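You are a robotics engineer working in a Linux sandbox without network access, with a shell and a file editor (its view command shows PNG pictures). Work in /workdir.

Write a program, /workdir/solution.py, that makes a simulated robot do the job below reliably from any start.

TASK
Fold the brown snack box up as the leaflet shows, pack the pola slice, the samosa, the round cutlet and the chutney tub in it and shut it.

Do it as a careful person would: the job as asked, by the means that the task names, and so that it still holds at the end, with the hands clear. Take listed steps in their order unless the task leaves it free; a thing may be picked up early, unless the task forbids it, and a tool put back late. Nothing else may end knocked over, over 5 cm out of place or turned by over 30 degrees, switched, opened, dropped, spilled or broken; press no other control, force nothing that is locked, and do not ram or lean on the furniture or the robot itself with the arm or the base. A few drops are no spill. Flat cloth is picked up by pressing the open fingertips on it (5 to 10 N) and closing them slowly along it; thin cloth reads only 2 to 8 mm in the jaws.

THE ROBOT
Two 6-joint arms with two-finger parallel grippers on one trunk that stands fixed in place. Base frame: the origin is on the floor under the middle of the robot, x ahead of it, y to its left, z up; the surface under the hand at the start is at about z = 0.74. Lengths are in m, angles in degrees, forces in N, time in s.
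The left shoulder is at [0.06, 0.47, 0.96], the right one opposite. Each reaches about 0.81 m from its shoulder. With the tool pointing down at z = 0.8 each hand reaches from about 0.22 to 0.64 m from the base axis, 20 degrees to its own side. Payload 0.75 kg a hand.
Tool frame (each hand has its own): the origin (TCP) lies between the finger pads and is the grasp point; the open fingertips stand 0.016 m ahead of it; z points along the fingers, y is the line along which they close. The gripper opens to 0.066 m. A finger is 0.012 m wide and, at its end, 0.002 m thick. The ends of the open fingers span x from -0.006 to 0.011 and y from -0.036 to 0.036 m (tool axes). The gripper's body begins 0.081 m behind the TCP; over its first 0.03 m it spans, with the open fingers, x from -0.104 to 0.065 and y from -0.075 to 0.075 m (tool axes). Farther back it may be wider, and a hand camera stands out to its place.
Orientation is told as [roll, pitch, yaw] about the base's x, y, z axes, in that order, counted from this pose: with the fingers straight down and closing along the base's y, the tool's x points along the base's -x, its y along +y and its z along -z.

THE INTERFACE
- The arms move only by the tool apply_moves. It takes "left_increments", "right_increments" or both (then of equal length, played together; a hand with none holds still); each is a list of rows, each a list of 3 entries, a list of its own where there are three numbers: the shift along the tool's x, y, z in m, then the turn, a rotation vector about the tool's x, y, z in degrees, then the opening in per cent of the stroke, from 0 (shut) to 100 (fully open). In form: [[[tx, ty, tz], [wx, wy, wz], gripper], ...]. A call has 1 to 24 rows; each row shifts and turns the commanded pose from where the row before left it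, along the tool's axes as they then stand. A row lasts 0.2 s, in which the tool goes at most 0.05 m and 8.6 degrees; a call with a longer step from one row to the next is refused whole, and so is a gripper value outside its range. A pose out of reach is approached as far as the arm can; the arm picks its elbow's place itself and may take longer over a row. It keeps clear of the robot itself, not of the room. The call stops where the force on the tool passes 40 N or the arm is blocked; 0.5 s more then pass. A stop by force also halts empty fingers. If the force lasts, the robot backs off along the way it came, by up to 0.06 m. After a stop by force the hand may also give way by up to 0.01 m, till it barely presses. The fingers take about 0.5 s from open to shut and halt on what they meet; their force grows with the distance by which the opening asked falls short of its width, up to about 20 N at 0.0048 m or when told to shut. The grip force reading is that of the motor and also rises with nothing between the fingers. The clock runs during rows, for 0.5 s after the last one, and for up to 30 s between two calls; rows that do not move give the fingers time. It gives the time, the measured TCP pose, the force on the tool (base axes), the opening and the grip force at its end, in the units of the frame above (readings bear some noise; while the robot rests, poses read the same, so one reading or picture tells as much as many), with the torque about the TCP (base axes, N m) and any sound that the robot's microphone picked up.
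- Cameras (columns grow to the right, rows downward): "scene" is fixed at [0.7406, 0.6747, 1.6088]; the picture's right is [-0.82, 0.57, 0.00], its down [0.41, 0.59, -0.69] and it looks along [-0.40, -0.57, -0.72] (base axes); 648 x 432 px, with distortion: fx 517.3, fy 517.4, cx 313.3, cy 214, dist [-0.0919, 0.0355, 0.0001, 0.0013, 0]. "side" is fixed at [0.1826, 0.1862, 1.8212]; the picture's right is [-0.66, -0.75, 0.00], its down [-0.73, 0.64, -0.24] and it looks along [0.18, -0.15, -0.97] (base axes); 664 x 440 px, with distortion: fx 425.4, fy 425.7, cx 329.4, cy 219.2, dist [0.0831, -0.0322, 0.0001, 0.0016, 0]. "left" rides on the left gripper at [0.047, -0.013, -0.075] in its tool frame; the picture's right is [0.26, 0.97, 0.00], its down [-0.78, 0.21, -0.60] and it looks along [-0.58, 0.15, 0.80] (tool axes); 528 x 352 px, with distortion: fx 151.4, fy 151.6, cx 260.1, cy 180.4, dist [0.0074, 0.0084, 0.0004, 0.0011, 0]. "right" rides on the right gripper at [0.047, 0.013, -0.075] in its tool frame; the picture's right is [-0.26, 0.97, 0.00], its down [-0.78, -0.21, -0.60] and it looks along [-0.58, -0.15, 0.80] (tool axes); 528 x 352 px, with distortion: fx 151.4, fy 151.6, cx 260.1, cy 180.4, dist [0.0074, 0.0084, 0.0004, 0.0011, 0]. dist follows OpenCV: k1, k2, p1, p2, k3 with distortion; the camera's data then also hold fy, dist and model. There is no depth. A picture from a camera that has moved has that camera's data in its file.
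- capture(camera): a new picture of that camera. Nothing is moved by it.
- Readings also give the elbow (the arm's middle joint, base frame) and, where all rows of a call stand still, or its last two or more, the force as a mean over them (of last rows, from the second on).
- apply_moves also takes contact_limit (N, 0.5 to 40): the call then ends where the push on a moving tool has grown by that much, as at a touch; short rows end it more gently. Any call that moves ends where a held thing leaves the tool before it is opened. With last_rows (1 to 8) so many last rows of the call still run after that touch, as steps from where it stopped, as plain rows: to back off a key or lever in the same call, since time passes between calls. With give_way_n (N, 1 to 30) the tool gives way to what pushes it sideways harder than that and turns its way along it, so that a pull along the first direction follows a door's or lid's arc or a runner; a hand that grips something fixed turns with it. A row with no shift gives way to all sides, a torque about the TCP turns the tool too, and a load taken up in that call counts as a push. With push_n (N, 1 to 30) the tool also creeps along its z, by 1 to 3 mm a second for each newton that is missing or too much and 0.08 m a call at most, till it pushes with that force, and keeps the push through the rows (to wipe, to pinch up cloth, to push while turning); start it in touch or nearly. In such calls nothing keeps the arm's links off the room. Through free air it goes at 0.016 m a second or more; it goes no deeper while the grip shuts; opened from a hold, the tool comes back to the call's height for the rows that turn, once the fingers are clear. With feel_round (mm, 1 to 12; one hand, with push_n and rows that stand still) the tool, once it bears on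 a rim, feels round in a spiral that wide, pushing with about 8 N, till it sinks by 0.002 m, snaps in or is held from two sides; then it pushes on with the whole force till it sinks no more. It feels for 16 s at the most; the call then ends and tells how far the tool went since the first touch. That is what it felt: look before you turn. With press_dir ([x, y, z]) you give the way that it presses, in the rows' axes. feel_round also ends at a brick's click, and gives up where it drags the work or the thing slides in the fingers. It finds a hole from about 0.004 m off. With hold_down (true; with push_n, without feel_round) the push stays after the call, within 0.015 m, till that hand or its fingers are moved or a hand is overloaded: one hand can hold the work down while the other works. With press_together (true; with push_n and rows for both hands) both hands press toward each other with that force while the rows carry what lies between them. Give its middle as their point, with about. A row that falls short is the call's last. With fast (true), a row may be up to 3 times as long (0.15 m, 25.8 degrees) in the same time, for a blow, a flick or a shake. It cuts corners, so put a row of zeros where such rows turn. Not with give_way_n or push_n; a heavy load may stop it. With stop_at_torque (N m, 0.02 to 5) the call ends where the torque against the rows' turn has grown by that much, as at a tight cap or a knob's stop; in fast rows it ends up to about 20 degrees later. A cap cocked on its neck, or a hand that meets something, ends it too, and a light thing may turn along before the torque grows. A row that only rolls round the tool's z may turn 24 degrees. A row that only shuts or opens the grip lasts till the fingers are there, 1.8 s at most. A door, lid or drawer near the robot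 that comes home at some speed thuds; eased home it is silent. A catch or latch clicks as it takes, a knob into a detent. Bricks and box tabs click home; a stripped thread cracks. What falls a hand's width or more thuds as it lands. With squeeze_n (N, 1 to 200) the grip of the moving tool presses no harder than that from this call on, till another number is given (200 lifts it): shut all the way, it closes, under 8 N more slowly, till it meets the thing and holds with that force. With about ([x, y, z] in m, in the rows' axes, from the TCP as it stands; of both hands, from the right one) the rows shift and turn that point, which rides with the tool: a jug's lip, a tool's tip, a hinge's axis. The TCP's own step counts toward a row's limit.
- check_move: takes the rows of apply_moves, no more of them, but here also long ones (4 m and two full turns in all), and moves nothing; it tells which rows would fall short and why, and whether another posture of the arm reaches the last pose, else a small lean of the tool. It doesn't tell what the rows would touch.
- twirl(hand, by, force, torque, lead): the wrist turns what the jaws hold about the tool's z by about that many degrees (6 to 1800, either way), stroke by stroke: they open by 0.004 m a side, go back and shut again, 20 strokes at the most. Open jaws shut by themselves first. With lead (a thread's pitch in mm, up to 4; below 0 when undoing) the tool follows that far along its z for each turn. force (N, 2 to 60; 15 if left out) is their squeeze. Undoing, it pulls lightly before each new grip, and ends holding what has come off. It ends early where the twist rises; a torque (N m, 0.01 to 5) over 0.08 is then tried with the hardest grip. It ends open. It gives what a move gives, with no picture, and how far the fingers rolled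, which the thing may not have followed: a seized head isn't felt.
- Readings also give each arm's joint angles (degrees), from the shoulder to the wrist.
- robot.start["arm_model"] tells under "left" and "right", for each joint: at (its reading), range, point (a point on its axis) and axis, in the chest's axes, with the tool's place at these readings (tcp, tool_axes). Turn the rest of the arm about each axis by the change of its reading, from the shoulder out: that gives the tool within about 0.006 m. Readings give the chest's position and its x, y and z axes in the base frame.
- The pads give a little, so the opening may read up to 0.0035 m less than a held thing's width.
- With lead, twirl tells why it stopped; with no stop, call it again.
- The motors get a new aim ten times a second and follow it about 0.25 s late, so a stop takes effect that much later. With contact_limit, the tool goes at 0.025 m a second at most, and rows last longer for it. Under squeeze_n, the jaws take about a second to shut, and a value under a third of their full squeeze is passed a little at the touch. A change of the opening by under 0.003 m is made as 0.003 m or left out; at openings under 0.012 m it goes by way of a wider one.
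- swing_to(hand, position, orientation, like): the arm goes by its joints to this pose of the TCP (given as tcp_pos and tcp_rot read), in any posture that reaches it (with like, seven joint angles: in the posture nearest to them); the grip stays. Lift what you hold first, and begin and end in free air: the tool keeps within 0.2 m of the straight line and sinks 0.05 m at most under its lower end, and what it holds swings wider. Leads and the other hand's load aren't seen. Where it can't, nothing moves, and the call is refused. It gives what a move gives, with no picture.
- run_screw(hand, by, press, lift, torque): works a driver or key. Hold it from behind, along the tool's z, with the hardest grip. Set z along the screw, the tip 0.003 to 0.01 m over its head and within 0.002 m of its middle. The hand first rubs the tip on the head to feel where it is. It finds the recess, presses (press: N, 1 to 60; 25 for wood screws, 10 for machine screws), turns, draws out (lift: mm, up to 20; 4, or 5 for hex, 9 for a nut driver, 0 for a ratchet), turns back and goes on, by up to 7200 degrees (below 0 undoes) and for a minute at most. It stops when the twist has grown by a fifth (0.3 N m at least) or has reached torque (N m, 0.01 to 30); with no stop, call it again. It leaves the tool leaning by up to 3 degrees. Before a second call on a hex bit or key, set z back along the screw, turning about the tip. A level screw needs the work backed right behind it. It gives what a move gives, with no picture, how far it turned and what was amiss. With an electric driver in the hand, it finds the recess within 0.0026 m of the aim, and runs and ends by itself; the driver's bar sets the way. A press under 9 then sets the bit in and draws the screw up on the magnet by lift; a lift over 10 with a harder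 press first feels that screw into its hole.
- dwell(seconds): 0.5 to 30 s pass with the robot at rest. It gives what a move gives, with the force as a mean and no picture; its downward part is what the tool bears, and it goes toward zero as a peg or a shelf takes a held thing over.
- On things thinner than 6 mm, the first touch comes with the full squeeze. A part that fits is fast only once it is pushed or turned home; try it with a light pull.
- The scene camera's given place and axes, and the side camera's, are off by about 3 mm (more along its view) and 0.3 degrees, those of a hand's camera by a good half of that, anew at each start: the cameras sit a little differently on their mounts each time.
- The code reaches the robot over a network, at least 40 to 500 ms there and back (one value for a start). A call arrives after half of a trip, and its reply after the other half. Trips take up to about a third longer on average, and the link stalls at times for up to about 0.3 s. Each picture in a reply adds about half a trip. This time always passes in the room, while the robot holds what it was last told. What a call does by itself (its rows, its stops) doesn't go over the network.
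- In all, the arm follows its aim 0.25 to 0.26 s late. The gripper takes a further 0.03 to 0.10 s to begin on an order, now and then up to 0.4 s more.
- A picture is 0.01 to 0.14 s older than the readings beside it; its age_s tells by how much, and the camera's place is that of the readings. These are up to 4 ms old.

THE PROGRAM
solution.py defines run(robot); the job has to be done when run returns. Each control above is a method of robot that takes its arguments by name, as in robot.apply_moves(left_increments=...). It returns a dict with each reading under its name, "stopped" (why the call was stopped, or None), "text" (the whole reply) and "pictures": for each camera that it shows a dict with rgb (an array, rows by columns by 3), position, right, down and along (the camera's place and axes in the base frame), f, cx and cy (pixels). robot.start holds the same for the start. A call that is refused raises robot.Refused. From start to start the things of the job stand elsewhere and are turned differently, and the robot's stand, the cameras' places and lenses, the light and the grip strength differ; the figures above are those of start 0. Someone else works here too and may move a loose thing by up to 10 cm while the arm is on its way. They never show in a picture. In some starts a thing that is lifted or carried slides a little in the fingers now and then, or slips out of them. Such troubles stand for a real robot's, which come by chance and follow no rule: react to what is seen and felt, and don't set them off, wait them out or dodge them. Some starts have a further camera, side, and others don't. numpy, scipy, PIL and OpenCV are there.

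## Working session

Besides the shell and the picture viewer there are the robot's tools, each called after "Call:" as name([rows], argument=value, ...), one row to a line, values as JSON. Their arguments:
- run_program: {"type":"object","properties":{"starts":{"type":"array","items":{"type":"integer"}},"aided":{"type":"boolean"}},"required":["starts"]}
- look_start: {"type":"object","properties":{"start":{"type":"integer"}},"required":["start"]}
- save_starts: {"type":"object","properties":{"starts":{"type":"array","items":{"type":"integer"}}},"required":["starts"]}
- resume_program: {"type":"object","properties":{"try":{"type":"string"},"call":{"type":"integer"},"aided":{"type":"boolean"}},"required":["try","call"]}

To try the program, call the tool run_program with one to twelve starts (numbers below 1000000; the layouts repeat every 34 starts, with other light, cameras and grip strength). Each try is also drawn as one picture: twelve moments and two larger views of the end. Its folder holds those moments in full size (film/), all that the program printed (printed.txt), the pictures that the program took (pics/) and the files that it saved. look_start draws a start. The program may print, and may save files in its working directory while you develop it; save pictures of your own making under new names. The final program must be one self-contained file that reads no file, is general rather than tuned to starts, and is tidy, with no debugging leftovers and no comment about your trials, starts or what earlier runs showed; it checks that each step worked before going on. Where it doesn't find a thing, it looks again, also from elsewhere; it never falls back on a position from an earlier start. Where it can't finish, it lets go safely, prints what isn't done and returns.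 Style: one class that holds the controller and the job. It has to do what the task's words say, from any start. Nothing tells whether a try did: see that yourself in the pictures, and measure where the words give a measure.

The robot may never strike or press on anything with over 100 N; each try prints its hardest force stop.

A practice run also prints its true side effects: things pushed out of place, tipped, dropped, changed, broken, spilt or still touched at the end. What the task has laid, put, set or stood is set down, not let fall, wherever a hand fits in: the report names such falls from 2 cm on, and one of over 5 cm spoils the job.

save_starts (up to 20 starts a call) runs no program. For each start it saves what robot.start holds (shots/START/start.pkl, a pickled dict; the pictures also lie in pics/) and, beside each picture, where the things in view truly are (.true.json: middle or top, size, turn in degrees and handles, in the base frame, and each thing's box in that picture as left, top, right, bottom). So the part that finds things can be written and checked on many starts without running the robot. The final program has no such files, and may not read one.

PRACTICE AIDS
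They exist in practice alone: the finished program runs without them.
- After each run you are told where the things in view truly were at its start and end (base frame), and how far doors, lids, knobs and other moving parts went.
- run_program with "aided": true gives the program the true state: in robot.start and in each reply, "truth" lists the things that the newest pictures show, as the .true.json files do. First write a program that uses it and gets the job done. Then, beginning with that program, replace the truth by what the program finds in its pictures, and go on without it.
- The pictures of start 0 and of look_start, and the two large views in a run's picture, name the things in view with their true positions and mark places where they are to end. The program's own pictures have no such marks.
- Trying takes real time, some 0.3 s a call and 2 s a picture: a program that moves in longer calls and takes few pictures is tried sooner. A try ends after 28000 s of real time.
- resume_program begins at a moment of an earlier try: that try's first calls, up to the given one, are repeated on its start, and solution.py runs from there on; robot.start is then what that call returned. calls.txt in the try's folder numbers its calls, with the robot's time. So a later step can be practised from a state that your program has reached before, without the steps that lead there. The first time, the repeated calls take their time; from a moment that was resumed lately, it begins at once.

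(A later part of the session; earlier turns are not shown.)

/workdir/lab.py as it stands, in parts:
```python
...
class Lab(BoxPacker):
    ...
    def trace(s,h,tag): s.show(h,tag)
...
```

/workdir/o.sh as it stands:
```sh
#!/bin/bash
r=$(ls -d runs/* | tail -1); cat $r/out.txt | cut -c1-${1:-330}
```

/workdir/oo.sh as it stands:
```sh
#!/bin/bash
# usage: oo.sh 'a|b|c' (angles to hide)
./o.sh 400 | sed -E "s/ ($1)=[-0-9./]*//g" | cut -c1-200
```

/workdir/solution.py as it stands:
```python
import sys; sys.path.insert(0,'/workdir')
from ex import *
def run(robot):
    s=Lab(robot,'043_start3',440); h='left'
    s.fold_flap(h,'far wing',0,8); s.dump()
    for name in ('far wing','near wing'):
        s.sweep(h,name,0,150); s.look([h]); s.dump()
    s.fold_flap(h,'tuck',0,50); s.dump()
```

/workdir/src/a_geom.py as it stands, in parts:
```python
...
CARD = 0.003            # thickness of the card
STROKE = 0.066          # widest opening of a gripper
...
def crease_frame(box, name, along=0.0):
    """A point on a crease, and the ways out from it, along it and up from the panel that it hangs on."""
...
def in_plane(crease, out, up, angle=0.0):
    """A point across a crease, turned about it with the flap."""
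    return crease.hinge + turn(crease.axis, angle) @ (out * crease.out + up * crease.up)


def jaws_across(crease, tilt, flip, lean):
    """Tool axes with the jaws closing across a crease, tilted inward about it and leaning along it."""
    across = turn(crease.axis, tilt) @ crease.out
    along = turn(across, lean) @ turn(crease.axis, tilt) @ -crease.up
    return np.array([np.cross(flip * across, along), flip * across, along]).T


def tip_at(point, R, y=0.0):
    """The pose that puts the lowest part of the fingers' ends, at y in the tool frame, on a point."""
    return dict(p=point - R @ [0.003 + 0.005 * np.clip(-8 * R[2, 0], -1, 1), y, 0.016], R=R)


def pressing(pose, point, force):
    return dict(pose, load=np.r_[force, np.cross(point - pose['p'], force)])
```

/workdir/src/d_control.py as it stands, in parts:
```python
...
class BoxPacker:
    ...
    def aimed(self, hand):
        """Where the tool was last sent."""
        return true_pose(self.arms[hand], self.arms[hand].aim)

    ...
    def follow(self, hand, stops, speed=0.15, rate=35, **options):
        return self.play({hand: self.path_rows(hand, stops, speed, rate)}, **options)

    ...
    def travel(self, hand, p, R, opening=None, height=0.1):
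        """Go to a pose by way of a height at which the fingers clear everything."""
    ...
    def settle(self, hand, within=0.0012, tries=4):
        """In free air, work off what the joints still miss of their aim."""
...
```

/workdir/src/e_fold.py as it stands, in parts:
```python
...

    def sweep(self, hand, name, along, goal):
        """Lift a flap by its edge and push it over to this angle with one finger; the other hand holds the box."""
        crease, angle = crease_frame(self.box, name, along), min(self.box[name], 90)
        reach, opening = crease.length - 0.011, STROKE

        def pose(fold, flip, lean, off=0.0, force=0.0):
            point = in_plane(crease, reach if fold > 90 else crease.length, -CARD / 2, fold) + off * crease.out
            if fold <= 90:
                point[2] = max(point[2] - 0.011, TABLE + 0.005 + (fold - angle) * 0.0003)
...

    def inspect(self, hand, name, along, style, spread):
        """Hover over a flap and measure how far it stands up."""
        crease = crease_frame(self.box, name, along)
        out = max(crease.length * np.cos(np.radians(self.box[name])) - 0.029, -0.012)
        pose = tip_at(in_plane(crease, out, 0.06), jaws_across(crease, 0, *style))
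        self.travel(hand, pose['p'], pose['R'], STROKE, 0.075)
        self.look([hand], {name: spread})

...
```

```bash
cd /workdir; ./oo.sh 'front|top|inner|ns|fs|nfe|ffe|nbe|fbe'
```

```text
442 fit49 115 0.80 d [5.6 0.2] -0.4 nw=65/65 fw=2/0
445 touch l 112,249,17 e 0,-1,-1 F -6,1,10 o 42.7 3 T[0.394, 0.117] 1 nw=64.8
446 pinch l 112,249,17 e 0,0,-1 F -5,1,32 o 42.2 16 T[0.394, 0.117] 1 nw=64.8
447 rock 7 l 109,249,21 e -1,0,-1 F 3,-2,23 o 41.8 14 T[0.394, 0.117] 1 nw=64.8 fw=11.0
448 rock 17 l 105,249,24 e -1,0,-1 F 4,-2,23 o 41.3 13 T[0.394, 0.117] 1 nw=64.8 fw=21.8
449 rock 27 l 103,250,27 e 1,1,0 F 11,-1,16 o 36.2 13 T[0.394, 0.117] 1 nw=64.8 fw=30.1
450 rock 37 l 99,249,29 e 3,0,2 F 8,-1,26 o 36.0 13 T[0.394, 0.117] 2 nw=64.8 fw=40.1
452 off 42 l 83,247,44 e 0,1,1 F 2,-1,-2 o 66.0 0 T[0.394, 0.116] 2 nw=64.8 fw=14.5
454 fit50 91 0.82 d [5.3 1.3] -0.3 nw=65/65 fw=16/14
   scan far wing 15.0 30.0 29.0 true 14.5
dump 454
458 sweep 48 l 86,249,35 e 0,2,0 F 8,0,-2 o 66.0 0 T[0.391, 0.118] 3 lid=1.8 nw=64.8 fw=22.1
459 sweep 80 l 71,253,47 e 3,6,1 F 9,1,-2 o 66.0 0 T[0.387, 0.12] 6 lid=4.1 nw=64.8 fw=25.0
460 sweep 112 l 57,257,48 e 8,10,3 F 10,4,-1 o 66.0 0 T[0.383, 0.121] 8 lid=4.3 nw=64.8 fw=28.0
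461 sweep 144 l 46,262,39 e 9,15,3 F 8,6,2 o 66.0 0 T[0.38, 0.12] 9 lid=4.4 nw=64.8 fw=30.3
462 asked 150 reached 141 l 42,262,33 e 7,15,-1 F 10,7,1 o 66.0 0 T[0.38, 0.12] 10 nw=64.8 fw=30.3
463 asked 159 reached 148 l 42,262,29 e 9,15,0 F 9,7,2 o 66.0 0 T[0.379, 0.12] 10 nw=64.8 fw=29.0
464 dwell l 41,263,29 e 8,16,0 F 8,6,2 o 66.0 0 T[0.379, 0.12] 10 nw=64.8 fw=28.0
465 off l 72,247,77 e 0,0,1 F -1,-1,-2 o 66.0 0 T[0.379, 0.12] 10 nw=64.8 fw=16.4
   reseed
466 fit51 80 0.71 d [5.  2.7] 0.4 nw=65/65 fw=17/16
dump 466
```

```bash
cd /workdir; python3 - <<'E'
s=open('src/e_fold.py').read()
i=s.index('    def sweep'); j=s.index('    def inspect')
s=s[:i]+'''    def curl(self, hand, name, along, style, most, goal):
        """With one finger standing well inside a raised flap, lift and push it over with the other.

        Stops short of the goal where the jaws cannot get that far from the flap's present angle."""
        flip, lean = style
        crease, angle = crease_frame(self.box, name, along), self.box[name]
        inset, way = curl_plan(crease.length, angle, most, goal)
        point = in_plane(crease, -inset, CARD / 2)

        def pose(tilt, opening, force, grip=0.0):
            return dict(pressing(tip_at(point, jaws_across(crease, tilt, flip, lean), -flip * opening / 2), point,
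                                 -force * Z), opening=opening - grip)

        start = pose(-2, STROKE, 0)
        self.travel(hand, start['p'] + 0.006 * Z, start['R'], STROKE, 0.08)
        self.settle(hand)
        self.follow(hand, [start, dict(pose(-2, STROKE, 20), rows=3)], speed=0.03, squeeze_n=16)
        self.trace(hand, f'anchor {inset * 1000:.0f}')
        for part in np.array_split(way, 4):
            self.follow(hand, [pose(tilt, width, 20, np.interp(fold, [50, 90], [0.004, 0.0025]))
                               for fold, tilt, width in part], rate=25)
            self.trace(hand, f'curl {I(part[-1] * [1, 1, 1000])}')
        self.follow(hand, [dict(rows=14)])
        self.trace(hand, 'dwell')
        _, tilt, width = way[-1]
        self.follow(hand, [pose(tilt + t * (10 - tilt), width + t * (STROKE - width), 12)
                           for t in np.linspace(0, 1, 9)[1:]], squeeze_n=200)
        self.trace(hand, 'open')
        p, R = self.aimed(hand)
        self.follow(hand, [dict(load=np.zeros(6)), dict(p=p + 0.01 * Z), dict(p=p + 0.055 * Z)], speed=0.08)
        self.trace(hand, 'off')

'''+s[j:]
open('src/e_fold.py','w').write(s)
s=open('src/a_geom.py').read()
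i=s.index('def tip_at')
s=s[:i]+'''def curl_plan(length, angle, most, goal):
    """How far inside a crease one fingertip stands, and the flap's angle, tool's tilt and opening that curl it."""
    def edge(fold):
        return (length - 0.5j * CARD) * np.exp(1j * np.radians(fold))

    inset = min(STROKE - 0.005 - edge(angle).real, 0.045)
    foot = -inset + 0.5j * CARD
    overlap, way = (edge(angle) - foot).imag + 0.002, []
    for fold in np.linspace(angle, goal, 2 + int((goal - angle) / 6)):
        span = edge(fold) - foot
        tilt = min(np.degrees(np.angle(span) - np.arcsin(min(overlap / abs(span), 1))), most)
        tilt = max(tilt, min(most, -2 + (most + 2) * (fold - angle) / (125 - min(angle, 90))))
        jaw = np.exp(1j * np.radians(tilt))
        width = (span / jaw).real - 0.09 * (span / jaw).imag
        if fold - tilt > 85:
            face = np.exp(1j * np.radians(fold - 90))
            width = (CARD / 2 - (foot / face).real) / (jaw / face).real
            if (span / jaw).real < 0.006 or abs(foot + width * jaw) < 0.012:
                break
        way.append((fold, tilt, width))
    return inset, np.array(way)


'''+s[i:]
open('src/a_geom.py','w').write(s)
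E
cat > t11.py <<'E'
import pickle,glob
exec(''.join(open(f).read() for f in sorted(glob.glob('/workdir/src/[a-y]_*.py'))))
np.set_printoptions(precision=0,suppress=True,linewidth=200)
for L,a in ((.0395,15),(.0395,65),(.0475,18),(.0475,55),(.053,18),(.053,55)):
    i,w=curl_plan(L,a,33,150); print(L,a,round(i*1000)); print((w*[1,1,1000]).T)
E
python3 t11.py
```

```text
0.0395 15 22
[[ 15.  21.  27.  33.  38.  44.  50.  56.  62.  68.  74.  80.  85.  91.  97. 103. 109. 115. 121. 127. 132. 138.]
 [ -2.   2.   5.   9.  13.  17.  20.  24.  28.  31.  33.  33.  33.  33.  33.  33.  33.  33.  33.  33.  33.  33.]
 [ 60.  59.  59.  58.  57.  56.  55.  53.  52.  50.  48.  45.  42.  38.  35.  31.  27.  23.  20.  19.  17.  16.]]
0.0395 65 43
[[ 65.  71.  76.  82.  88.  93.  99. 105. 110. 116. 122. 127. 133. 139. 144. 150.]
 [ -2.   1.   5.   8.  11.  15.  18.  21.  24.  28.  31.  33.  33.  33.  33.  33.]
 [ 57.  55.  54.  52.  50.  48.  46.  43.  41.  39.  37.  35.  32.  30.  27.  24.]]
0.0475 18 15
[[ 18.  24.  29.  35.  41.  47.  52.  58.  64.  70.  75.  81.  87.  93.  98. 104. 110. 116.]
 [ -2.   2.   7.  11.  15.  20.  24.  28.  33.  33.  33.  33.  33.  33.  33.  33.  33.  33.]
 [ 59.  59.  58.  57.  57.  56.  55.  54.  52.  49.  46.  43.  39.  35.  30.  26.  21.  16.]]
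0.0475 55 33
[[ 55.  61.  67.  73.  79.  85.  91.  97. 102. 108. 114. 120. 126. 132. 138. 144. 150.]
 [ -2.   1.   4.   7.  10.  13.  16.  19.  22.  25.  28.  31.  33.  33.  33.  33.  33.]
 [ 56.  54.  52.  50.  47.  44.  42.  39.  36.  33.  31.  29.  27.  25.  23.  21.  18.]]
0.053 18 10
[[ 18.  24.  29.  35.  41.  47.  52.  58.  64.  70.  75.  81.  87.  93.  98. 104. 110. 116.]
 [ -2.   3.   8.  12.  17.  22.  27.  32.  33.  33.  33.  33.  33.  33.  33.  33.  33.  33.]
 [ 59.  59.  58.  58.  57.  56.  55.  55.  52.  49.  45.  41.  37.  32.  27.  22.  17.  12.]]
0.053 55 29
[[ 55.  61.  67.  73.  79.  85.  91.  97. 102. 108. 114. 120. 126. 132. 138. 144.]
 [ -2.   1.   4.   7.  10.  13.  16.  19.  22.  25.  28.  31.  33.  33.  33.  33.]
 [ 56.  53.  51.  48.  45.  42.  39.  36.  33.  30.  28.  26.  24.  23.  21.  19.]]
```

```bash
cd /workdir; ls; wc -l src/*.py lab.py ex.py solution.py; cat src/a_geom.py
```

```text
D.pkl
__pycache__
dev.py
ex.py
geo.py
lab.py
lp.sh
mont.py
o.sh
oo.sh
pics
runs
shots
solution.py
src
start0
t1.py
t10.py
t11.py
t2.py
t3.py
t4.py
t5.py
t6.py
t7.py
t8.py
t9.py
tab.py
v
vis.py
  212 src/a_geom.py
  242 src/b_vision.py
  112 src/c_arm.py
  190 src/d_control.py
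  299 src/e_fold.py
   78 lab.py
  117 ex.py
    8 solution.py
 1258 total
from types import SimpleNamespace

import cv2
import numpy as np
from scipy.spatial.transform import Rotation

X, Y, Z = np.eye(3)
TABLE = 0.74            # height of the table top
CARD = 0.003            # thickness of the card
STROKE = 0.066          # widest opening of a gripper
DOWN = np.diag([-1.0, 1.0, -1.0])


# ---------------------------------------------------------------- geometry

def unit(v):
    v = np.asarray(v, float)
    return v / np.maximum(np.linalg.norm(v, axis=-1, keepdims=True), 1e-12)


def spin(vector):
    """Rotation matrix of a rotation vector in radians."""
    return Rotation.from_rotvec(vector).as_matrix()


def turn(axis, degrees):
    return spin(unit(axis) * np.radians(degrees))


def rotvec(matrix):
    return Rotation.from_matrix(matrix).as_rotvec()


def from_rpy(angles):
    return Rotation.from_euler('xyz', angles, degrees=True).as_matrix() @ DOWN


def _panels():
    """The blank's panels: parent, a point of the crease, the way out from it, outline (flat, mm)."""
    def mirrored(half):
        return half + [(-x, y) for x, y in reversed(half)]

    table = {
        'base': (None, (0, 0), (0, 1), mirrored([(96.5, -101.5), (96.5, 101.5)])),
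        'front': ('base', (0, -101.5), (0, -1), mirrored([(96.5, -149.5), (96.5, -101.5)])),
        'top': ('front', (0, -149.5), (0, -1), mirrored([(93.5, -156), (93.5, -149.5)])),
        'inner': ('top', (0, -156), (0, -1), mirrored([(90.5, -202.5), (93.5, -156)])),
        'back': ('base', (0, 101.5), (0, 1), mirrored([(96.5, 101.5), (96.5, 149.5)])),
        'lid': ('back', (0, 149.5), (0, 1), mirrored([(92, 149.5), (92, 343.5)])),
        'tuck': ('lid', (0, 343.5), (0, 1), mirrored([(85.5, 343.5), (75.5, 383.5)])),
    }
    for s, tag in ((-1, 'near'), (1, 'far')):
        for name, parent, crease, out, outline in (
                ('side', 'base', (96.5, 0), (1, 0), [(96.5, -98.5), (144, -98.5), (144, 98.5), (96.5, 98.5)]),
                ('front ear', tag + ' side', (120, -98.5), (0, -1),
                 [(99.5, -157.5), (133, -157.5), (142, -137), (142, -98.5), (99.5, -98.5)]),
                ('back ear', tag + ' side', (120, 98.5), (0, 1),
                 [(99.5, 98.5), (142, 98.5), (142, 135), (132, 154.5), (99.5, 154.5)]),
                ('wing', 'lid', (92, 250), (1, 0),
                 [(92, 156.5), (101, 159.5), (110, 167), (121, 181), (131.5, 200), (131.5, 320.5), (92, 336.5)])):
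            points = [(s * x, y) for x, y in outline][::s]
            table[f'{tag} {name}'] = (parent, (s * crease[0], crease[1]), (s * out[0], out[1]), points)

    def lift(points):
        points = np.array(points, float)
        return np.concatenate([points, np.zeros(points.shape[:-1] + (1,))], -1)

    return {name: dict(parent=parent, crease=lift(crease) / 1000, out=lift(out), axis=np.cross(lift(out), Z),
                       outline=lift(outline) / 1000)
            for name, (parent, crease, out, outline) in table.items()}


PANELS = _panels()
NAMES = list(PANELS)
CREASES = NAMES[1:]
BOX_SIZE = 6 + len(CREASES)


def _chain(name):
    return [] if name == 'base' else _chain(PANELS[name]['parent']) + [name]


MOVED_BY = np.array([[crease in _chain(name) for crease in CREASES] for name in NAMES])


def panel_frames(box):
    """Rotation and shift that take each panel from the flat blank to its place in the base frame."""
    frames = {'base': (box['R'], box['p'])}
    for name in CREASES:
        panel = PANELS[name]
        R, t = frames[panel['parent']]
        fold = turn(panel['axis'], box[name])
        frames[name] = (R @ fold, t + R @ (panel['crease'] - fold @ panel['crease']))
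    return frames


def flat_box(x, y, yaw):
    return dict({name: 0.0 for name in CREASES}, p=np.array([x, y, TABLE + CARD / 2]), R=turn(Z, yaw))


def moved_box(box, change):
    moved = dict(box, p=box['p'] + change[:3], R=spin(change[3:6]) @ box['R'])
    moved.update({name: box[name] + np.degrees(angle) for name, angle in zip(CREASES, change[6:])})
    return moved


def yaw_of(R):
    return np.degrees(np.arctan2(R[1, 0], R[0, 0]))


def _rim_samples(step=0.006):
    """Points along all panel edges and slots: panel, place, outward normal, panel joined there (or -1)."""
    rows = []

    def along(index, a, b, joined):
        length = np.linalg.norm(b - a)
        count = max(1, int(length / step))
        for t in (np.arange(count) + 0.5) / count:
            point = a + t * (b - a)
            normal = np.cross(unit(b - a), Z)
            rows.append((index, point, normal, joined(point + 0.001 * normal)))

    def neighbour(point):
        for index, name in enumerate(NAMES):
            if cv2.pointPolygonTest(PANELS[name]['outline'][:, :2].astype('f') * 1000,
                                    tuple(point[:2] * 1000), False) > 0:
                return index
        return -1

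    for index, name in enumerate(NAMES):
        outline = PANELS[name]['outline']
        for a, b in zip(outline, np.roll(outline, -1, 0)):
            along(index, a, b, neighbour)
    for s in (-1, 1):
        slot = np.array([[-18, -2.2, 0], [-18, 2.2, 0], [18, 2.2, 0], [18, -2.2, 0]]) / 1000 + [s * 0.053, -0.095, 0]
        for a, b in zip(slot, np.roll(slot, -1, 0)):
            along(0, a, b, lambda point: -2)
    index, point, normal, joined = (np.array(column) for column in zip(*rows))
    tab = (index == NAMES.index('inner')) & (normal[:, 1] < -0.9) & (abs(abs(point[:, 0]) - 0.0525) < 0.017)
    point[tab, 1] -= 0.003
    return index, point, normal, joined


RIM_PANEL, RIM_POINT, RIM_NORMAL, RIM_JOINED = _rim_samples()

FINGER = np.array([(x, y, z) for xs, ys, z in (((-2, 8), (0, 2), 16), ((-15, 25), (5, 26), -40),
                                               ((-17, 31), (6, 29), -55), ((-10, 24), (7, 29), -66))
                   for x in xs for y in ys]) / 1000


def finger_points(side, opening):
    """Corners of one finger in the tool frame."""
    return (FINGER + [0, opening / 2, 0]) * [1, side, 1]


HAND = np.array([(x, y, z) for z in (-0.081, -0.111)
                 for x, y in ((-0.104, -0.03), (-0.104, 0.03), (0.065, -0.04), (0.065, 0.04),
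                              (-0.02, -0.075), (-0.02, 0.075), (0.03, -0.075), (0.03, 0.075))])


def crease_frame(box, name, along=0.0):
    """A point on a crease, and the ways out from it, along it and up from the panel that it hangs on."""
    panel = PANELS[name]
    R, t = panel_frames(box)[panel['parent']]
    return SimpleNamespace(hinge=t + R @ (panel['crease'] + along * panel['axis']), out=R @ panel['out'],
                           axis=R @ panel['axis'], up=R[:, 2],
                           length=((PANELS['inner' if name == 'top' else name]['outline'] - panel['crease'])
                                   @ panel['out']).max())


def in_plane(crease, out, up, angle=0.0):
    """A point across a crease, turned about it with the flap."""
    return crease.hinge + turn(crease.axis, angle) @ (out * crease.out + up * crease.up)


def jaws_across(crease, tilt, flip, lean):
    """Tool axes with the jaws closing across a crease, tilted inward about it and leaning along it."""
    across = turn(crease.axis, tilt) @ crease.out
    along = turn(across, lean) @ turn(crease.axis, tilt) @ -crease.up
    return np.array([np.cross(flip * across, along), flip * across, along]).T


def curl_plan(length, angle, most, goal):
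    """How far inside a crease one fingertip stands, and the flap's angle, tool's tilt and opening that curl it."""
    def edge(fold):
        return (length - 0.5j * CARD) * np.exp(1j * np.radians(fold))

    inset = min(STROKE - 0.005 - edge(angle).real, 0.045)
    foot = -inset + 0.5j * CARD
    overlap, way = (edge(angle) - foot).imag + 0.002, []
    for fold in np.linspace(angle, goal, 2 + int((goal - angle) / 6)):
        span = edge(fold) - foot
        tilt = min(np.degrees(np.angle(span) - np.arcsin(min(overlap / abs(span), 1))), most)
        tilt = max(tilt, min(most, -2 + (most + 2) * (fold - angle) / (125 - min(angle, 90))))
        jaw = np.exp(1j * np.radians(tilt))
        width = (span / jaw).real - 0.09 * (span / jaw).imag
        if fold - tilt > 85:
            face = np.exp(1j * np.radians(fold - 90))
            width = (CARD / 2 - (foot / face).real) / (jaw / face).real
            if (span / jaw).real < 0.006 or abs(foot + width * jaw) < 0.012:
                break
        way.append((fold, tilt, width))
    return inset, np.array(way)


def tip_at(point, R, y=0.0):
    """The pose that puts the lowest part of the fingers' ends, at y in the tool frame, on a point."""
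    return dict(p=point - R @ [0.003 + 0.005 * np.clip(-8 * R[2, 0], -1, 1), y, 0.016], R=R)


def pressing(pose, point, force):
    return dict(pose, load=np.r_[force, np.cross(point - pose['p'], force)])
```

```bash
cd /workdir; cat src/b_vision.py src/c_arm.py
```

```text
# ---------------------------------------------------------------- pictures

def camera_pose(picture):
    u, _, v = np.linalg.svd(np.array([picture['right'], picture['down'], picture['along']], float))
    return np.array(picture['position'], float), u @ v


def make_view(picture, mount=None, opening=0.0):
    """A picture with its camera and colour measures; mount is a hand camera's pose in the tool frame."""
    position, axes = camera_pose(picture)
    tool = None if mount is None else (position - axes.T @ mount[1] @ mount[0], axes.T @ mount[1])
    smooth = cv2.GaussianBlur(picture['rgb'].astype('f'), (0, 0), 0.7)
    red, green, blue = np.moveaxis(np.log(smooth + 10), -1, 0)
    view = dict(position=position, axes=axes,
                focus=np.array([picture['f'], picture.get('fy', picture['f'])]),
                centre=np.array([picture['cx'], picture['cy']]),
                dist=np.array(picture.get('dist', [0] * 5), float),
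                rgb=smooth, tan=2 * green - red - blue, warm=red - blue, light=green,
                hidden=np.zeros(red.shape, 'f'), tool=tool)
    if tool is not None:
        for side in (-1, 1):
            corners = tool[0] + finger_points(side, opening) @ tool[1].T
            between = np.concatenate([corners[:, None] * t + corners * (1 - t) for t in (0, 0.25, 0.5)])
            pixels, _ = project(view, between.reshape(-1, 3))
            cv2.fillConvexPoly(view['hidden'], cv2.convexHull(np.round(pixels).astype(np.int32)), 1)
        view['hidden'] = cv2.dilate(view['hidden'], np.ones((7, 7)))
    return view


def project(view, points):
    local = (points - view['position']) @ view['axes'].T
    depth = local[..., 2]
    x, y = np.moveaxis(local[..., :2] / np.maximum(depth, 1e-3)[..., None], -1, 0)
    k1, k2, p1, p2, k3 = view['dist']
    r2 = np.minimum(x * x + y * y, 1.3 * np.sum((view['centre'] / view['focus']) ** 2))
    scale = 1 + r2 * (k1 + r2 * (k2 + r2 * k3))
    near = np.clip(np.stack([x, y]), -2.5, 2.5)
    u = x * scale + 2 * p1 * near[0] * near[1] + p2 * (r2 + 2 * near[0] ** 2)
    v = y * scale + p1 * (r2 + 2 * near[1] ** 2) + 2 * p2 * near[0] * near[1]
    return np.stack([u, v], -1) * view['focus'] + view['centre'], depth


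def rays(view, pixels):
    camera = np.array([[view['focus'][0], 0, view['centre'][0]], [0, view['focus'][1], view['centre'][1]], [0, 0, 1]])
    flat = cv2.undistortPoints(np.asarray(pixels, float).reshape(-1, 1, 2), camera, view['dist'])[:, 0]
    return unit(np.c_[flat, np.ones(len(flat))] @ view['axes'])


def sample(image, pixels, outside=0.0):
    return cv2.remap(image, pixels[..., 0].astype('f'), pixels[..., 1].astype('f'), cv2.INTER_LINEAR,
                     borderMode=cv2.BORDER_CONSTANT, borderValue=outside)


def moved_view(view, about, motion):
    """The view with its camera, and the tool that carries it, turned about a point and shifted."""
    R = spin(motion[3:])
    moved = dict(view, position=about + R @ (view['position'] - about) + motion[:3], axes=view['axes'] @ R.T)
    if view['tool'] is not None:
        moved['tool'] = (about + R @ (view['tool'][0] - about) + motion[:3], R @ view['tool'][1])
    return moved


def panel_hits(frames, origin, directions):
    """Distance along each ray to each panel, infinite where it misses."""
    hits = np.full((len(directions), len(NAMES)), np.inf)
    for index, name in enumerate(NAMES):
        R, t = frames[name]
        start, heading = (origin - t) @ R, directions @ R
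        reach = -start[2] / np.where(abs(heading[:, 2]) < 1e-6, 1e-6, heading[:, 2])
        point = start[:2] + reach[:, None] * heading[:, :2]
        corner = PANELS[name]['outline'][:, :2]
        edge = np.roll(corner, -1, 0) - corner
        offset = point[:, None] - corner
        inside = (edge[:, 0] * offset[..., 1] - edge[:, 1] * offset[..., 0] >= 0).all(1) & (reach > 0)
        hits[inside, index] = reach[inside]
    return hits


def visible_rims(view, frames):
    """The card's edges that this camera can see, with their pixels, normals and what lies behind them."""
    R = np.array([frames[name][0] for name in NAMES])[RIM_PANEL]
    t = np.array([frames[name][1] for name in NAMES])[RIM_PANEL]
    middle = np.einsum('nij,nj->ni', R, RIM_POINT) + t
    outward, face = np.einsum('nij,nj->ni', R, RIM_NORMAL), R[:, :, 2]
    tangent = np.cross(face, outward)
    sight = middle - view['position']
    across = unit(np.cross(tangent, sight))
    across *= np.where(np.sum(across * outward, 1) < 0, -1, 1)[:, None]
    lean = np.sum(across * face, 1)
    joined = RIM_JOINED >= 0
    point = middle + CARD / 2 * np.where(joined[:, None], across, np.sign(lean)[:, None] * face)
    pixel, depth = project(view, point)
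    step = project(view, point + 1e-4 * tangent)[0] - pixel
    normal = unit(np.c_[step[:, 1], -step[:, 0]])
    normal *= np.sign(np.sum(normal * (project(view, point + 1e-4 * across)[0] - pixel), 1))[:, None]
    height, width = view['tan'].shape
    distance = np.linalg.norm(sight, axis=1)
    seen = (depth > 0.02) & (pixel > 3).all(1) & (pixel < [width - 4, height - 4]).all(1)
    everyone = np.arange(len(point))
    front = panel_hits(frames, view['position'], unit(point - view['position']))
    front[everyone, RIM_PANEL] = np.inf
    front[everyone[joined], RIM_JOINED[joined]] = np.inf
    seen &= front.min(1) > distance - 0.004
    margin = np.maximum(0.001, distance / view['focus'][0])[:, None]
    behind = panel_hits(frames, view['position'], unit(point + margin * across - view['position']))
    behind[everyone, RIM_PANEL] = np.inf
    bare = ~np.isfinite(behind.min(1))
    over = ~bare & (abs(np.sum(unit(sight) * np.array([frames[n][0][:, 2] for n in NAMES])[behind.argmin(1)], 1))
                    * (behind.min(1) - distance).clip(0, 1) > 0.008)
    other = np.array([frames[name][0][:, 2] for name in NAMES])[np.maximum(RIM_JOINED, 0)]
    facing = np.sum(face * unit(sight), 1)
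    skyline = facing * np.sum(other * sight, 1) < 0
    close = distance < 0.0016 * view['focus'][0]
    edge = np.where(joined, skyline & (RIM_JOINED > RIM_PANEL), (RIM_JOINED == -1) | (close & (abs(lean) < 0.7)))
    edge &= seen & (bare | over)
    level = joined & seen & (RIM_JOINED > RIM_PANEL) & (np.sum(face * other, 1) > 0.97) & (facing < -0.25) & close
    point = np.where(level[:, None], middle + CARD / 2 * face, point)
    keep = np.flatnonzero(edge | level)
    pixel = project(view, point[keep])[0]
    scale = np.sum((project(view, (point + 1e-4 * outward)[keep])[0] - pixel) * normal[keep], 1) / 0.1
    spacing = 0.006 * np.linalg.norm(step, axis=1) / 1e-4
    weight = np.clip(spacing / 4, 0.15, 1.5) * np.where(level, 0.4, np.where(bare, 1, 0.6))
    return dict(index=keep, point=point[keep], pixel=pixel, normal=normal[keep], bare=bare[keep],
                crease=level[keep], scale=abs(scale), weight=weight[keep])


def find_creases(view, rims, reach):
    """Offset of the dark line of each flat crease along its normal in pixels, and how clear it is."""
    step = np.maximum(rims['scale'], 0.7)[:, None]
    offsets = np.arange(-10, 11)
    normal = rims['normal']
    tangent = normal[:, ::-1] * [1, -1] * step
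    grid = rims['pixel'][:, None] + (offsets * step)[..., None] * normal[:, None]
    light = sum(sample(view['light'], grid + t * tangent[:, None]) for t in (-3, -1.5, 0, 1.5, 3)) / 5
    light = (light[:, :-2] + light[:, 1:-1] + light[:, 2:]) / 3
    blocked = ((sample(view['hidden'], grid, 1.0) > 0) | (sample(view['warm'], grid) < 0.3)).any(1)
    dip = (light[:, :-8] + light[:, 8:]) / 2 - light[:, 4:-4]
    depth = np.minimum(light[:, :-8], light[:, 8:]) - light[:, 4:-4]
    best = 1 + np.argmax(dip[:, 1:-1], 1)
    rows = np.arange(len(best))
    a, b, c = (dip[rows, best + i] for i in (-1, 0, 1))
    offset = (best - 5 + np.clip((a - c) / np.minimum(2 * (a - 2 * b + c), -1e-6), -0.7, 0.7)) * step[:, 0]
    return offset, np.clip(depth[rows, best] / 0.015 - 1, 0, 1) * ~blocked * (b < 0.15) * (reach <= 8)


def find_edges(view, rims, reach):
    """Offset of the nearest fitting edge along each rim's normal in pixels, and how clear it is."""
    offsets = np.arange(-reach - 4, reach + 5)
    normal = rims['normal']
    tangent = normal[:, ::-1] * [1, -1]
    grid = rims['pixel'][:, None] + offsets[:, None] * normal[:, None]

    def profile(key, outside=0.0):
        return sum(sample(view[key], grid + t * tangent[:, None], outside) for t in (-1.5, 0, 1.5)) / 3

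    def sides(values):
        count = 2 * reach + 1
        return (sum(values[:, i:i + count] for i in (1, 2, 3)) / 3, sum(values[:, i:i + count] for i in (5, 6, 7)) / 3)

    tan, warm, light, rgb = profile('tan'), profile('warm'), profile('light'), profile('rgb')
    (tan_in, tan_out), (warm_in, warm_out), (light_in, light_out) = sides(tan), sides(warm), sides(light)
    hidden_in, hidden_out = sides(profile('hidden', 1.0))
    free = (hidden_in + hidden_out == 0) & (warm_in > 0.3) & ((warm_out > 0.3) | (light_out > light_in))
    contrast = abs(light[:, 3:-5] - light[:, 5:-3])
    clear = np.where(rims['bare'][:, None], (tan_in - tan_out) / 0.1 * (1 + np.minimum(contrast, 0.3)),
                     np.minimum(contrast / 0.06, 2) * (tan_out > tan_in - 0.08)) * free
    clear = np.minimum(clear, 2.5)
    best = np.argmax(clear * (1 - 0.4 * (offsets[4:-4] / reach) ** 2), 1)
    rows = np.arange(len(best))
    slope = np.linalg.norm(np.log(rgb[:, 2:] + 30) - np.log(rgb[:, :-2] + 30), axis=2)
    peak = best + 2 + np.argmax(slope[rows[:, None], best[:, None] + [2, 3, 4]], 1)
    a, b, c = (slope[rows, peak + i] for i in (-1, 0, 1))
    fine = np.clip((a - c) / np.minimum(2 * (a - 2 * b + c), -1e-6), -0.7, 0.7)
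    edges = offsets[peak + 1] + fine, np.clip((clear[rows, best] - 0.5) / 0.5, 0, 1)
    return np.where(rims['crease'], find_creases(view, rims, reach), edges)


def fit_box(box, views, prior, reaches):
    """Fit the box and the cameras to the card's edges in the pictures.

    prior is the covariance of the box's pose, its creases and each camera's pose (m, rad). Returns the
    change of these numbers, their new covariance, and each panel's found and visible length of edge."""
    play = np.linalg.cholesky(prior + 1e-12 * np.eye(len(prior)))
    pivots = [view['position'] if view['tool'] is None else view['tool'][0] for view in views]
    state, scaled = np.zeros(len(play)), np.zeros(len(play))
    for reach in reaches:
        fitted = moved_box(box, state)
        frames = panel_frames(fitted)
        axes = np.array([frames[name][0] @ PANELS[name]['axis'] for name in CREASES])
        hinges = np.array([frames[name][0] @ PANELS[name]['crease'] + frames[name][1] for name in CREASES])
        rows, offsets, weights, counted, panels = [np.zeros((0, len(play)))], [[]], [[]], [[]], [np.zeros(0, int)]
        for i, view in enumerate(views):
            own = slice(BOX_SIZE + 6 * i, BOX_SIZE + 6 * i + 6)
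            view = moved_view(view, pivots[i], state[own])
            rims = visible_rims(view, frames)
            if not len(rims['index']):
                continue
            offset, clear = find_edges(view, rims, reach)
            point, panel = rims['point'], RIM_PANEL[rims['index']]
            pull = np.stack([np.sum((project(view, point + 1e-4 * axis)[0] - rims['pixel']) * rims['normal'], 1)
                             for axis in (X, Y, Z)], 1) / 1e-4
            row = np.zeros((len(point), len(play)))
            row[:, :3], row[:, 3:6] = pull, np.cross(point - fitted['p'], pull)
            row[:, 6:BOX_SIZE] = np.sum(np.cross(axes, point[:, None] - hinges) * pull[:, None], 2) * MOVED_BY[panel]
            row[:, own] = -np.c_[pull, np.cross(point - pivots[i], pull)]
            noise = np.hypot(0.5, 0.0004 * np.linalg.norm(pull, axis=1))
            rows.append(row / noise[:, None])
            offsets.append(offset / noise)
            weights.append(clear * rims['weight'] / 4)
            spot = rims['pixel'][:, None]
            open_view = (sample(view['hidden'], spot, 1.0) == 0) & (sample(view['warm'], spot) > 0.25)
            counted.append(open_view[:, 0] * rims['weight'] / 4)
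            panels.append(panel)
        rows, offsets, weights, counted, panels = map(np.concatenate, (rows, offsets, weights, counted, panels))
        rows, change = rows @ play, np.zeros(len(play))
        for width in np.geomspace(max(2.0, 1.2 * reach), max(1.5, 0.4 * reach), 5):
            trust = weights / (1 + ((offsets - rows @ change) / width) ** 2) ** 2
            normal = (rows.T * trust) @ rows + np.eye(len(play))
            change = np.linalg.solve(normal, (rows.T * trust) @ offsets - scaled)
        scaled += change
        state = play @ scaled
    found = np.minimum(weights, counted) * (abs(offsets - rows @ change) < 2.5)
    support = {name: (4 * found[panels == i].sum(), 4 * counted[panels == i].sum()) for i, name in enumerate(NAMES)}
    return state, play @ np.linalg.solve(normal, play.T), support




def fold_score(views, box, name):
    """How well the edges of the panels that a crease moves lie on edges in the pictures."""
    frames, score = panel_frames(box), 0.0
    for view in views:
        rims = visible_rims(view, frames)
        own = MOVED_BY[RIM_PANEL[rims['index']], CREASES.index(name)] & ~rims['crease']
        if own.any():
            rims = {key: value[own] for key, value in rims.items()}
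            offset, clear = find_edges(view, rims, 4)
            shown = sample(view['hidden'], rims['pixel'][:, None], 1.0)[:, 0] == 0
            score += np.sum(rims['weight'] * (clear / (1 + (offset / 2.5) ** 2) - 0.25 * shown))
    return score
# ---------------------------------------------------------------- arms

HANDS = ('left', 'right')
JOINTS = [0, 1, 3, 4, 5, 6]
STIFFNESS = np.array([60.0, 280, 220, 42, 100, 10])             # N m per radian
LAG = np.radians([0.22, 0.72, 0.45, 0.2, 0.2, 0.36])            # by which friction keeps a joint behind
PLATFORM = (0.195, 0.88)                                        # front edge and top of the robot's stand
ARM_DOUBT = np.r_[[0.02, 0.02, 0.02, 0.04, 0.04, 0.04], [0.004] * 3, [0.012] * 3, [0.0018] * 3, [0.003] * 3]


def make_arm(start, hand):
    """An arm's model, and its state: what was commanded, aimed at and read."""
    model, chest = start['arm_model'][hand], np.array(start['chest position'])
    u, _, v = np.linalg.svd(np.array(model['tool_axes']).T)
    position, R = np.array(start[hand + '_tcp_pos']), from_rpy(start[hand + '_tcp_rot'])
    camera, axes = camera_pose(start['pictures'][hand])
    return SimpleNamespace(
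        at=np.radians(model['at'])[JOINTS], limits=np.radians(model['range'])[JOINTS],
        points=np.array(model['point'])[JOINTS] + chest, axes=unit(np.array(model['axis'])[JOINTS]),
        tcp=np.array(model['tcp']) + chest, R=u @ v, mount=(R.T @ (camera - position), axes @ R),
        error=np.zeros(len(ARM_DOUBT)), command=(position, R), q=np.radians(start[hand + '_joint angles'])[JOINTS],
        aim=None, adrift=True, heading=np.zeros(6), trim=np.zeros(6), load=np.zeros(6), opening=STROKE)


def forward(arm, q):
    """Tool position and rotation, Jacobian and joint places of the arm as its motors tell it."""
    R, t, axes, points = np.eye(3), np.zeros(3), [], []
    for axis, point, step in zip(arm.axes, arm.points, spin(arm.axes * (q - arm.at)[:, None])):
        axes.append(R @ axis)
        points.append(R @ point + t)
        R, t = R @ step, t + R @ (point - step @ point)
    p, axes, points = R @ arm.tcp + t, np.array(axes), np.array(points)
    return p, R @ arm.R, np.vstack([np.cross(axes, p - points).T, axes.T]), points


def inverse(arm, p, R, q):
    """Joint angles near q for a pose as the motors tell it, and by how much they miss it."""
    for _ in range(40):
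        here, facing, J, _ = forward(arm, q)
        miss = np.r_[p - here, 0.2 * rotvec(R @ facing.T)]
        if np.linalg.norm(miss) < 2e-5:
            break
        J[3:] *= 0.2
        step = J.T @ np.linalg.solve(J @ J.T + 1e-5 * np.eye(6), miss)
        q = np.clip(q + step * min(1, 0.4 / abs(step).max()), *arm.limits.T)
    return q, np.linalg.norm(miss)


def true_pose(arm, q):
    """Where the tool really is at these joint readings."""
    p, R, _, _ = forward(arm, q + arm.error[:6])
    lean = spin(arm.error[9:12])
    return arm.points[1] + arm.error[6:9] + lean @ (p - arm.points[1]), lean @ R


def joints_for(arm, p, R, q):
    """The joint readings near q at which the tool really is at this pose, and by how much they miss it."""
    lean = spin(arm.error[9:12])
    q, miss = inverse(arm, arm.points[1] + lean.T @ (p - arm.points[1] - arm.error[6:9]), lean.T @ R, q + arm.error[:6])
    return q - arm.error[:6], miss


def allowed(arm, q, p, R, bend):
    """Whether the joints are within their ranges, the elbow is bent and the hand is clear of stand and table."""
    margin = np.degrees(np.minimum(q - arm.limits[:, 0], arm.limits[:, 1] - q))
    hand = p + HAND @ R.T
    return (margin.min() > 5 and np.degrees(q[2]) > bend and abs(q[3]) < 2 and hand[:, 2].min() > TABLE + 0.02
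            and not ((hand[:, 0] < PLATFORM[0]) & (hand[:, 2] < PLATFORM[1])).any())


def posture(arm, p, R, bend=22):
    """Joint readings for a pose with the elbow up, or None where it is out of reach or meets the robot."""
    wrist = p - 0.2 * R[:, 2] - arm.points[1]
    seed = np.array([arm.axes[0, 2] * np.arctan2(wrist[1], wrist[0]), 0.5, 1.2, 0, 1.5, 0])
    _, facing, J, _ = forward(arm, seed)
    seed[5] = np.arctan2(np.cross(facing[:, 1], R[:, 1]) @ J[3:, 5], facing[:, 1] @ R[:, 1])
    q, miss = joints_for(arm, p, R, seed)
    return q if miss < 0.001 and allowed(arm, q, p, R, bend) else None


def track(arm, poses, bend=22):
    """Joint readings along straight lines through poses, or None where the arm cannot follow them."""
    joints = [posture(arm, poses[0]['p'], poses[0]['R'], bend)]
    if joints[0] is None:
        return None
    for first, second in zip(poses, poses[1:]):
        shift, twist = second['p'] - first['p'], rotvec(second['R'] @ first['R'].T)
        count = int(max(np.linalg.norm(shift) / 0.05, np.linalg.norm(twist) / 0.16)) + 1
        for t in np.arange(1, count + 1) / count:
            p, R = first['p'] + t * shift, spin(t * twist) @ first['R']
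            q, miss = joints_for(arm, p, R, joints[-1])
            if miss > 0.001 or abs(q - joints[-1]).max() > 0.7 or not allowed(arm, q, p, R, bend):
                return None
            joints.append(q)
    return np.array(joints)


def give(arm, q, load):
    """How far the joints yield to their own weight and to a force and torque that the tool exerts."""
    _, R, J, points = forward(arm, q)
    centres = np.array([(points[1] + points[2]) / 2, (points[2] + points[3]) / 2, points[4],
                        points[4] + R @ [-0.02, 0, 0.11]])
    weights = np.outer([0.45, 0.4, 0.25, 0.42], -9.8 * Z)
    sag = [np.cross(centres[first:] - points[j], weights[first:]).sum(0) @ J[3:, j]
           for j, first in enumerate((0, 0, 1, 2, 3, 3))]
    return (sag - J.T @ load) / STIFFNESS


def cross_matrix(v):
    return np.cross(np.eye(3), v)
```

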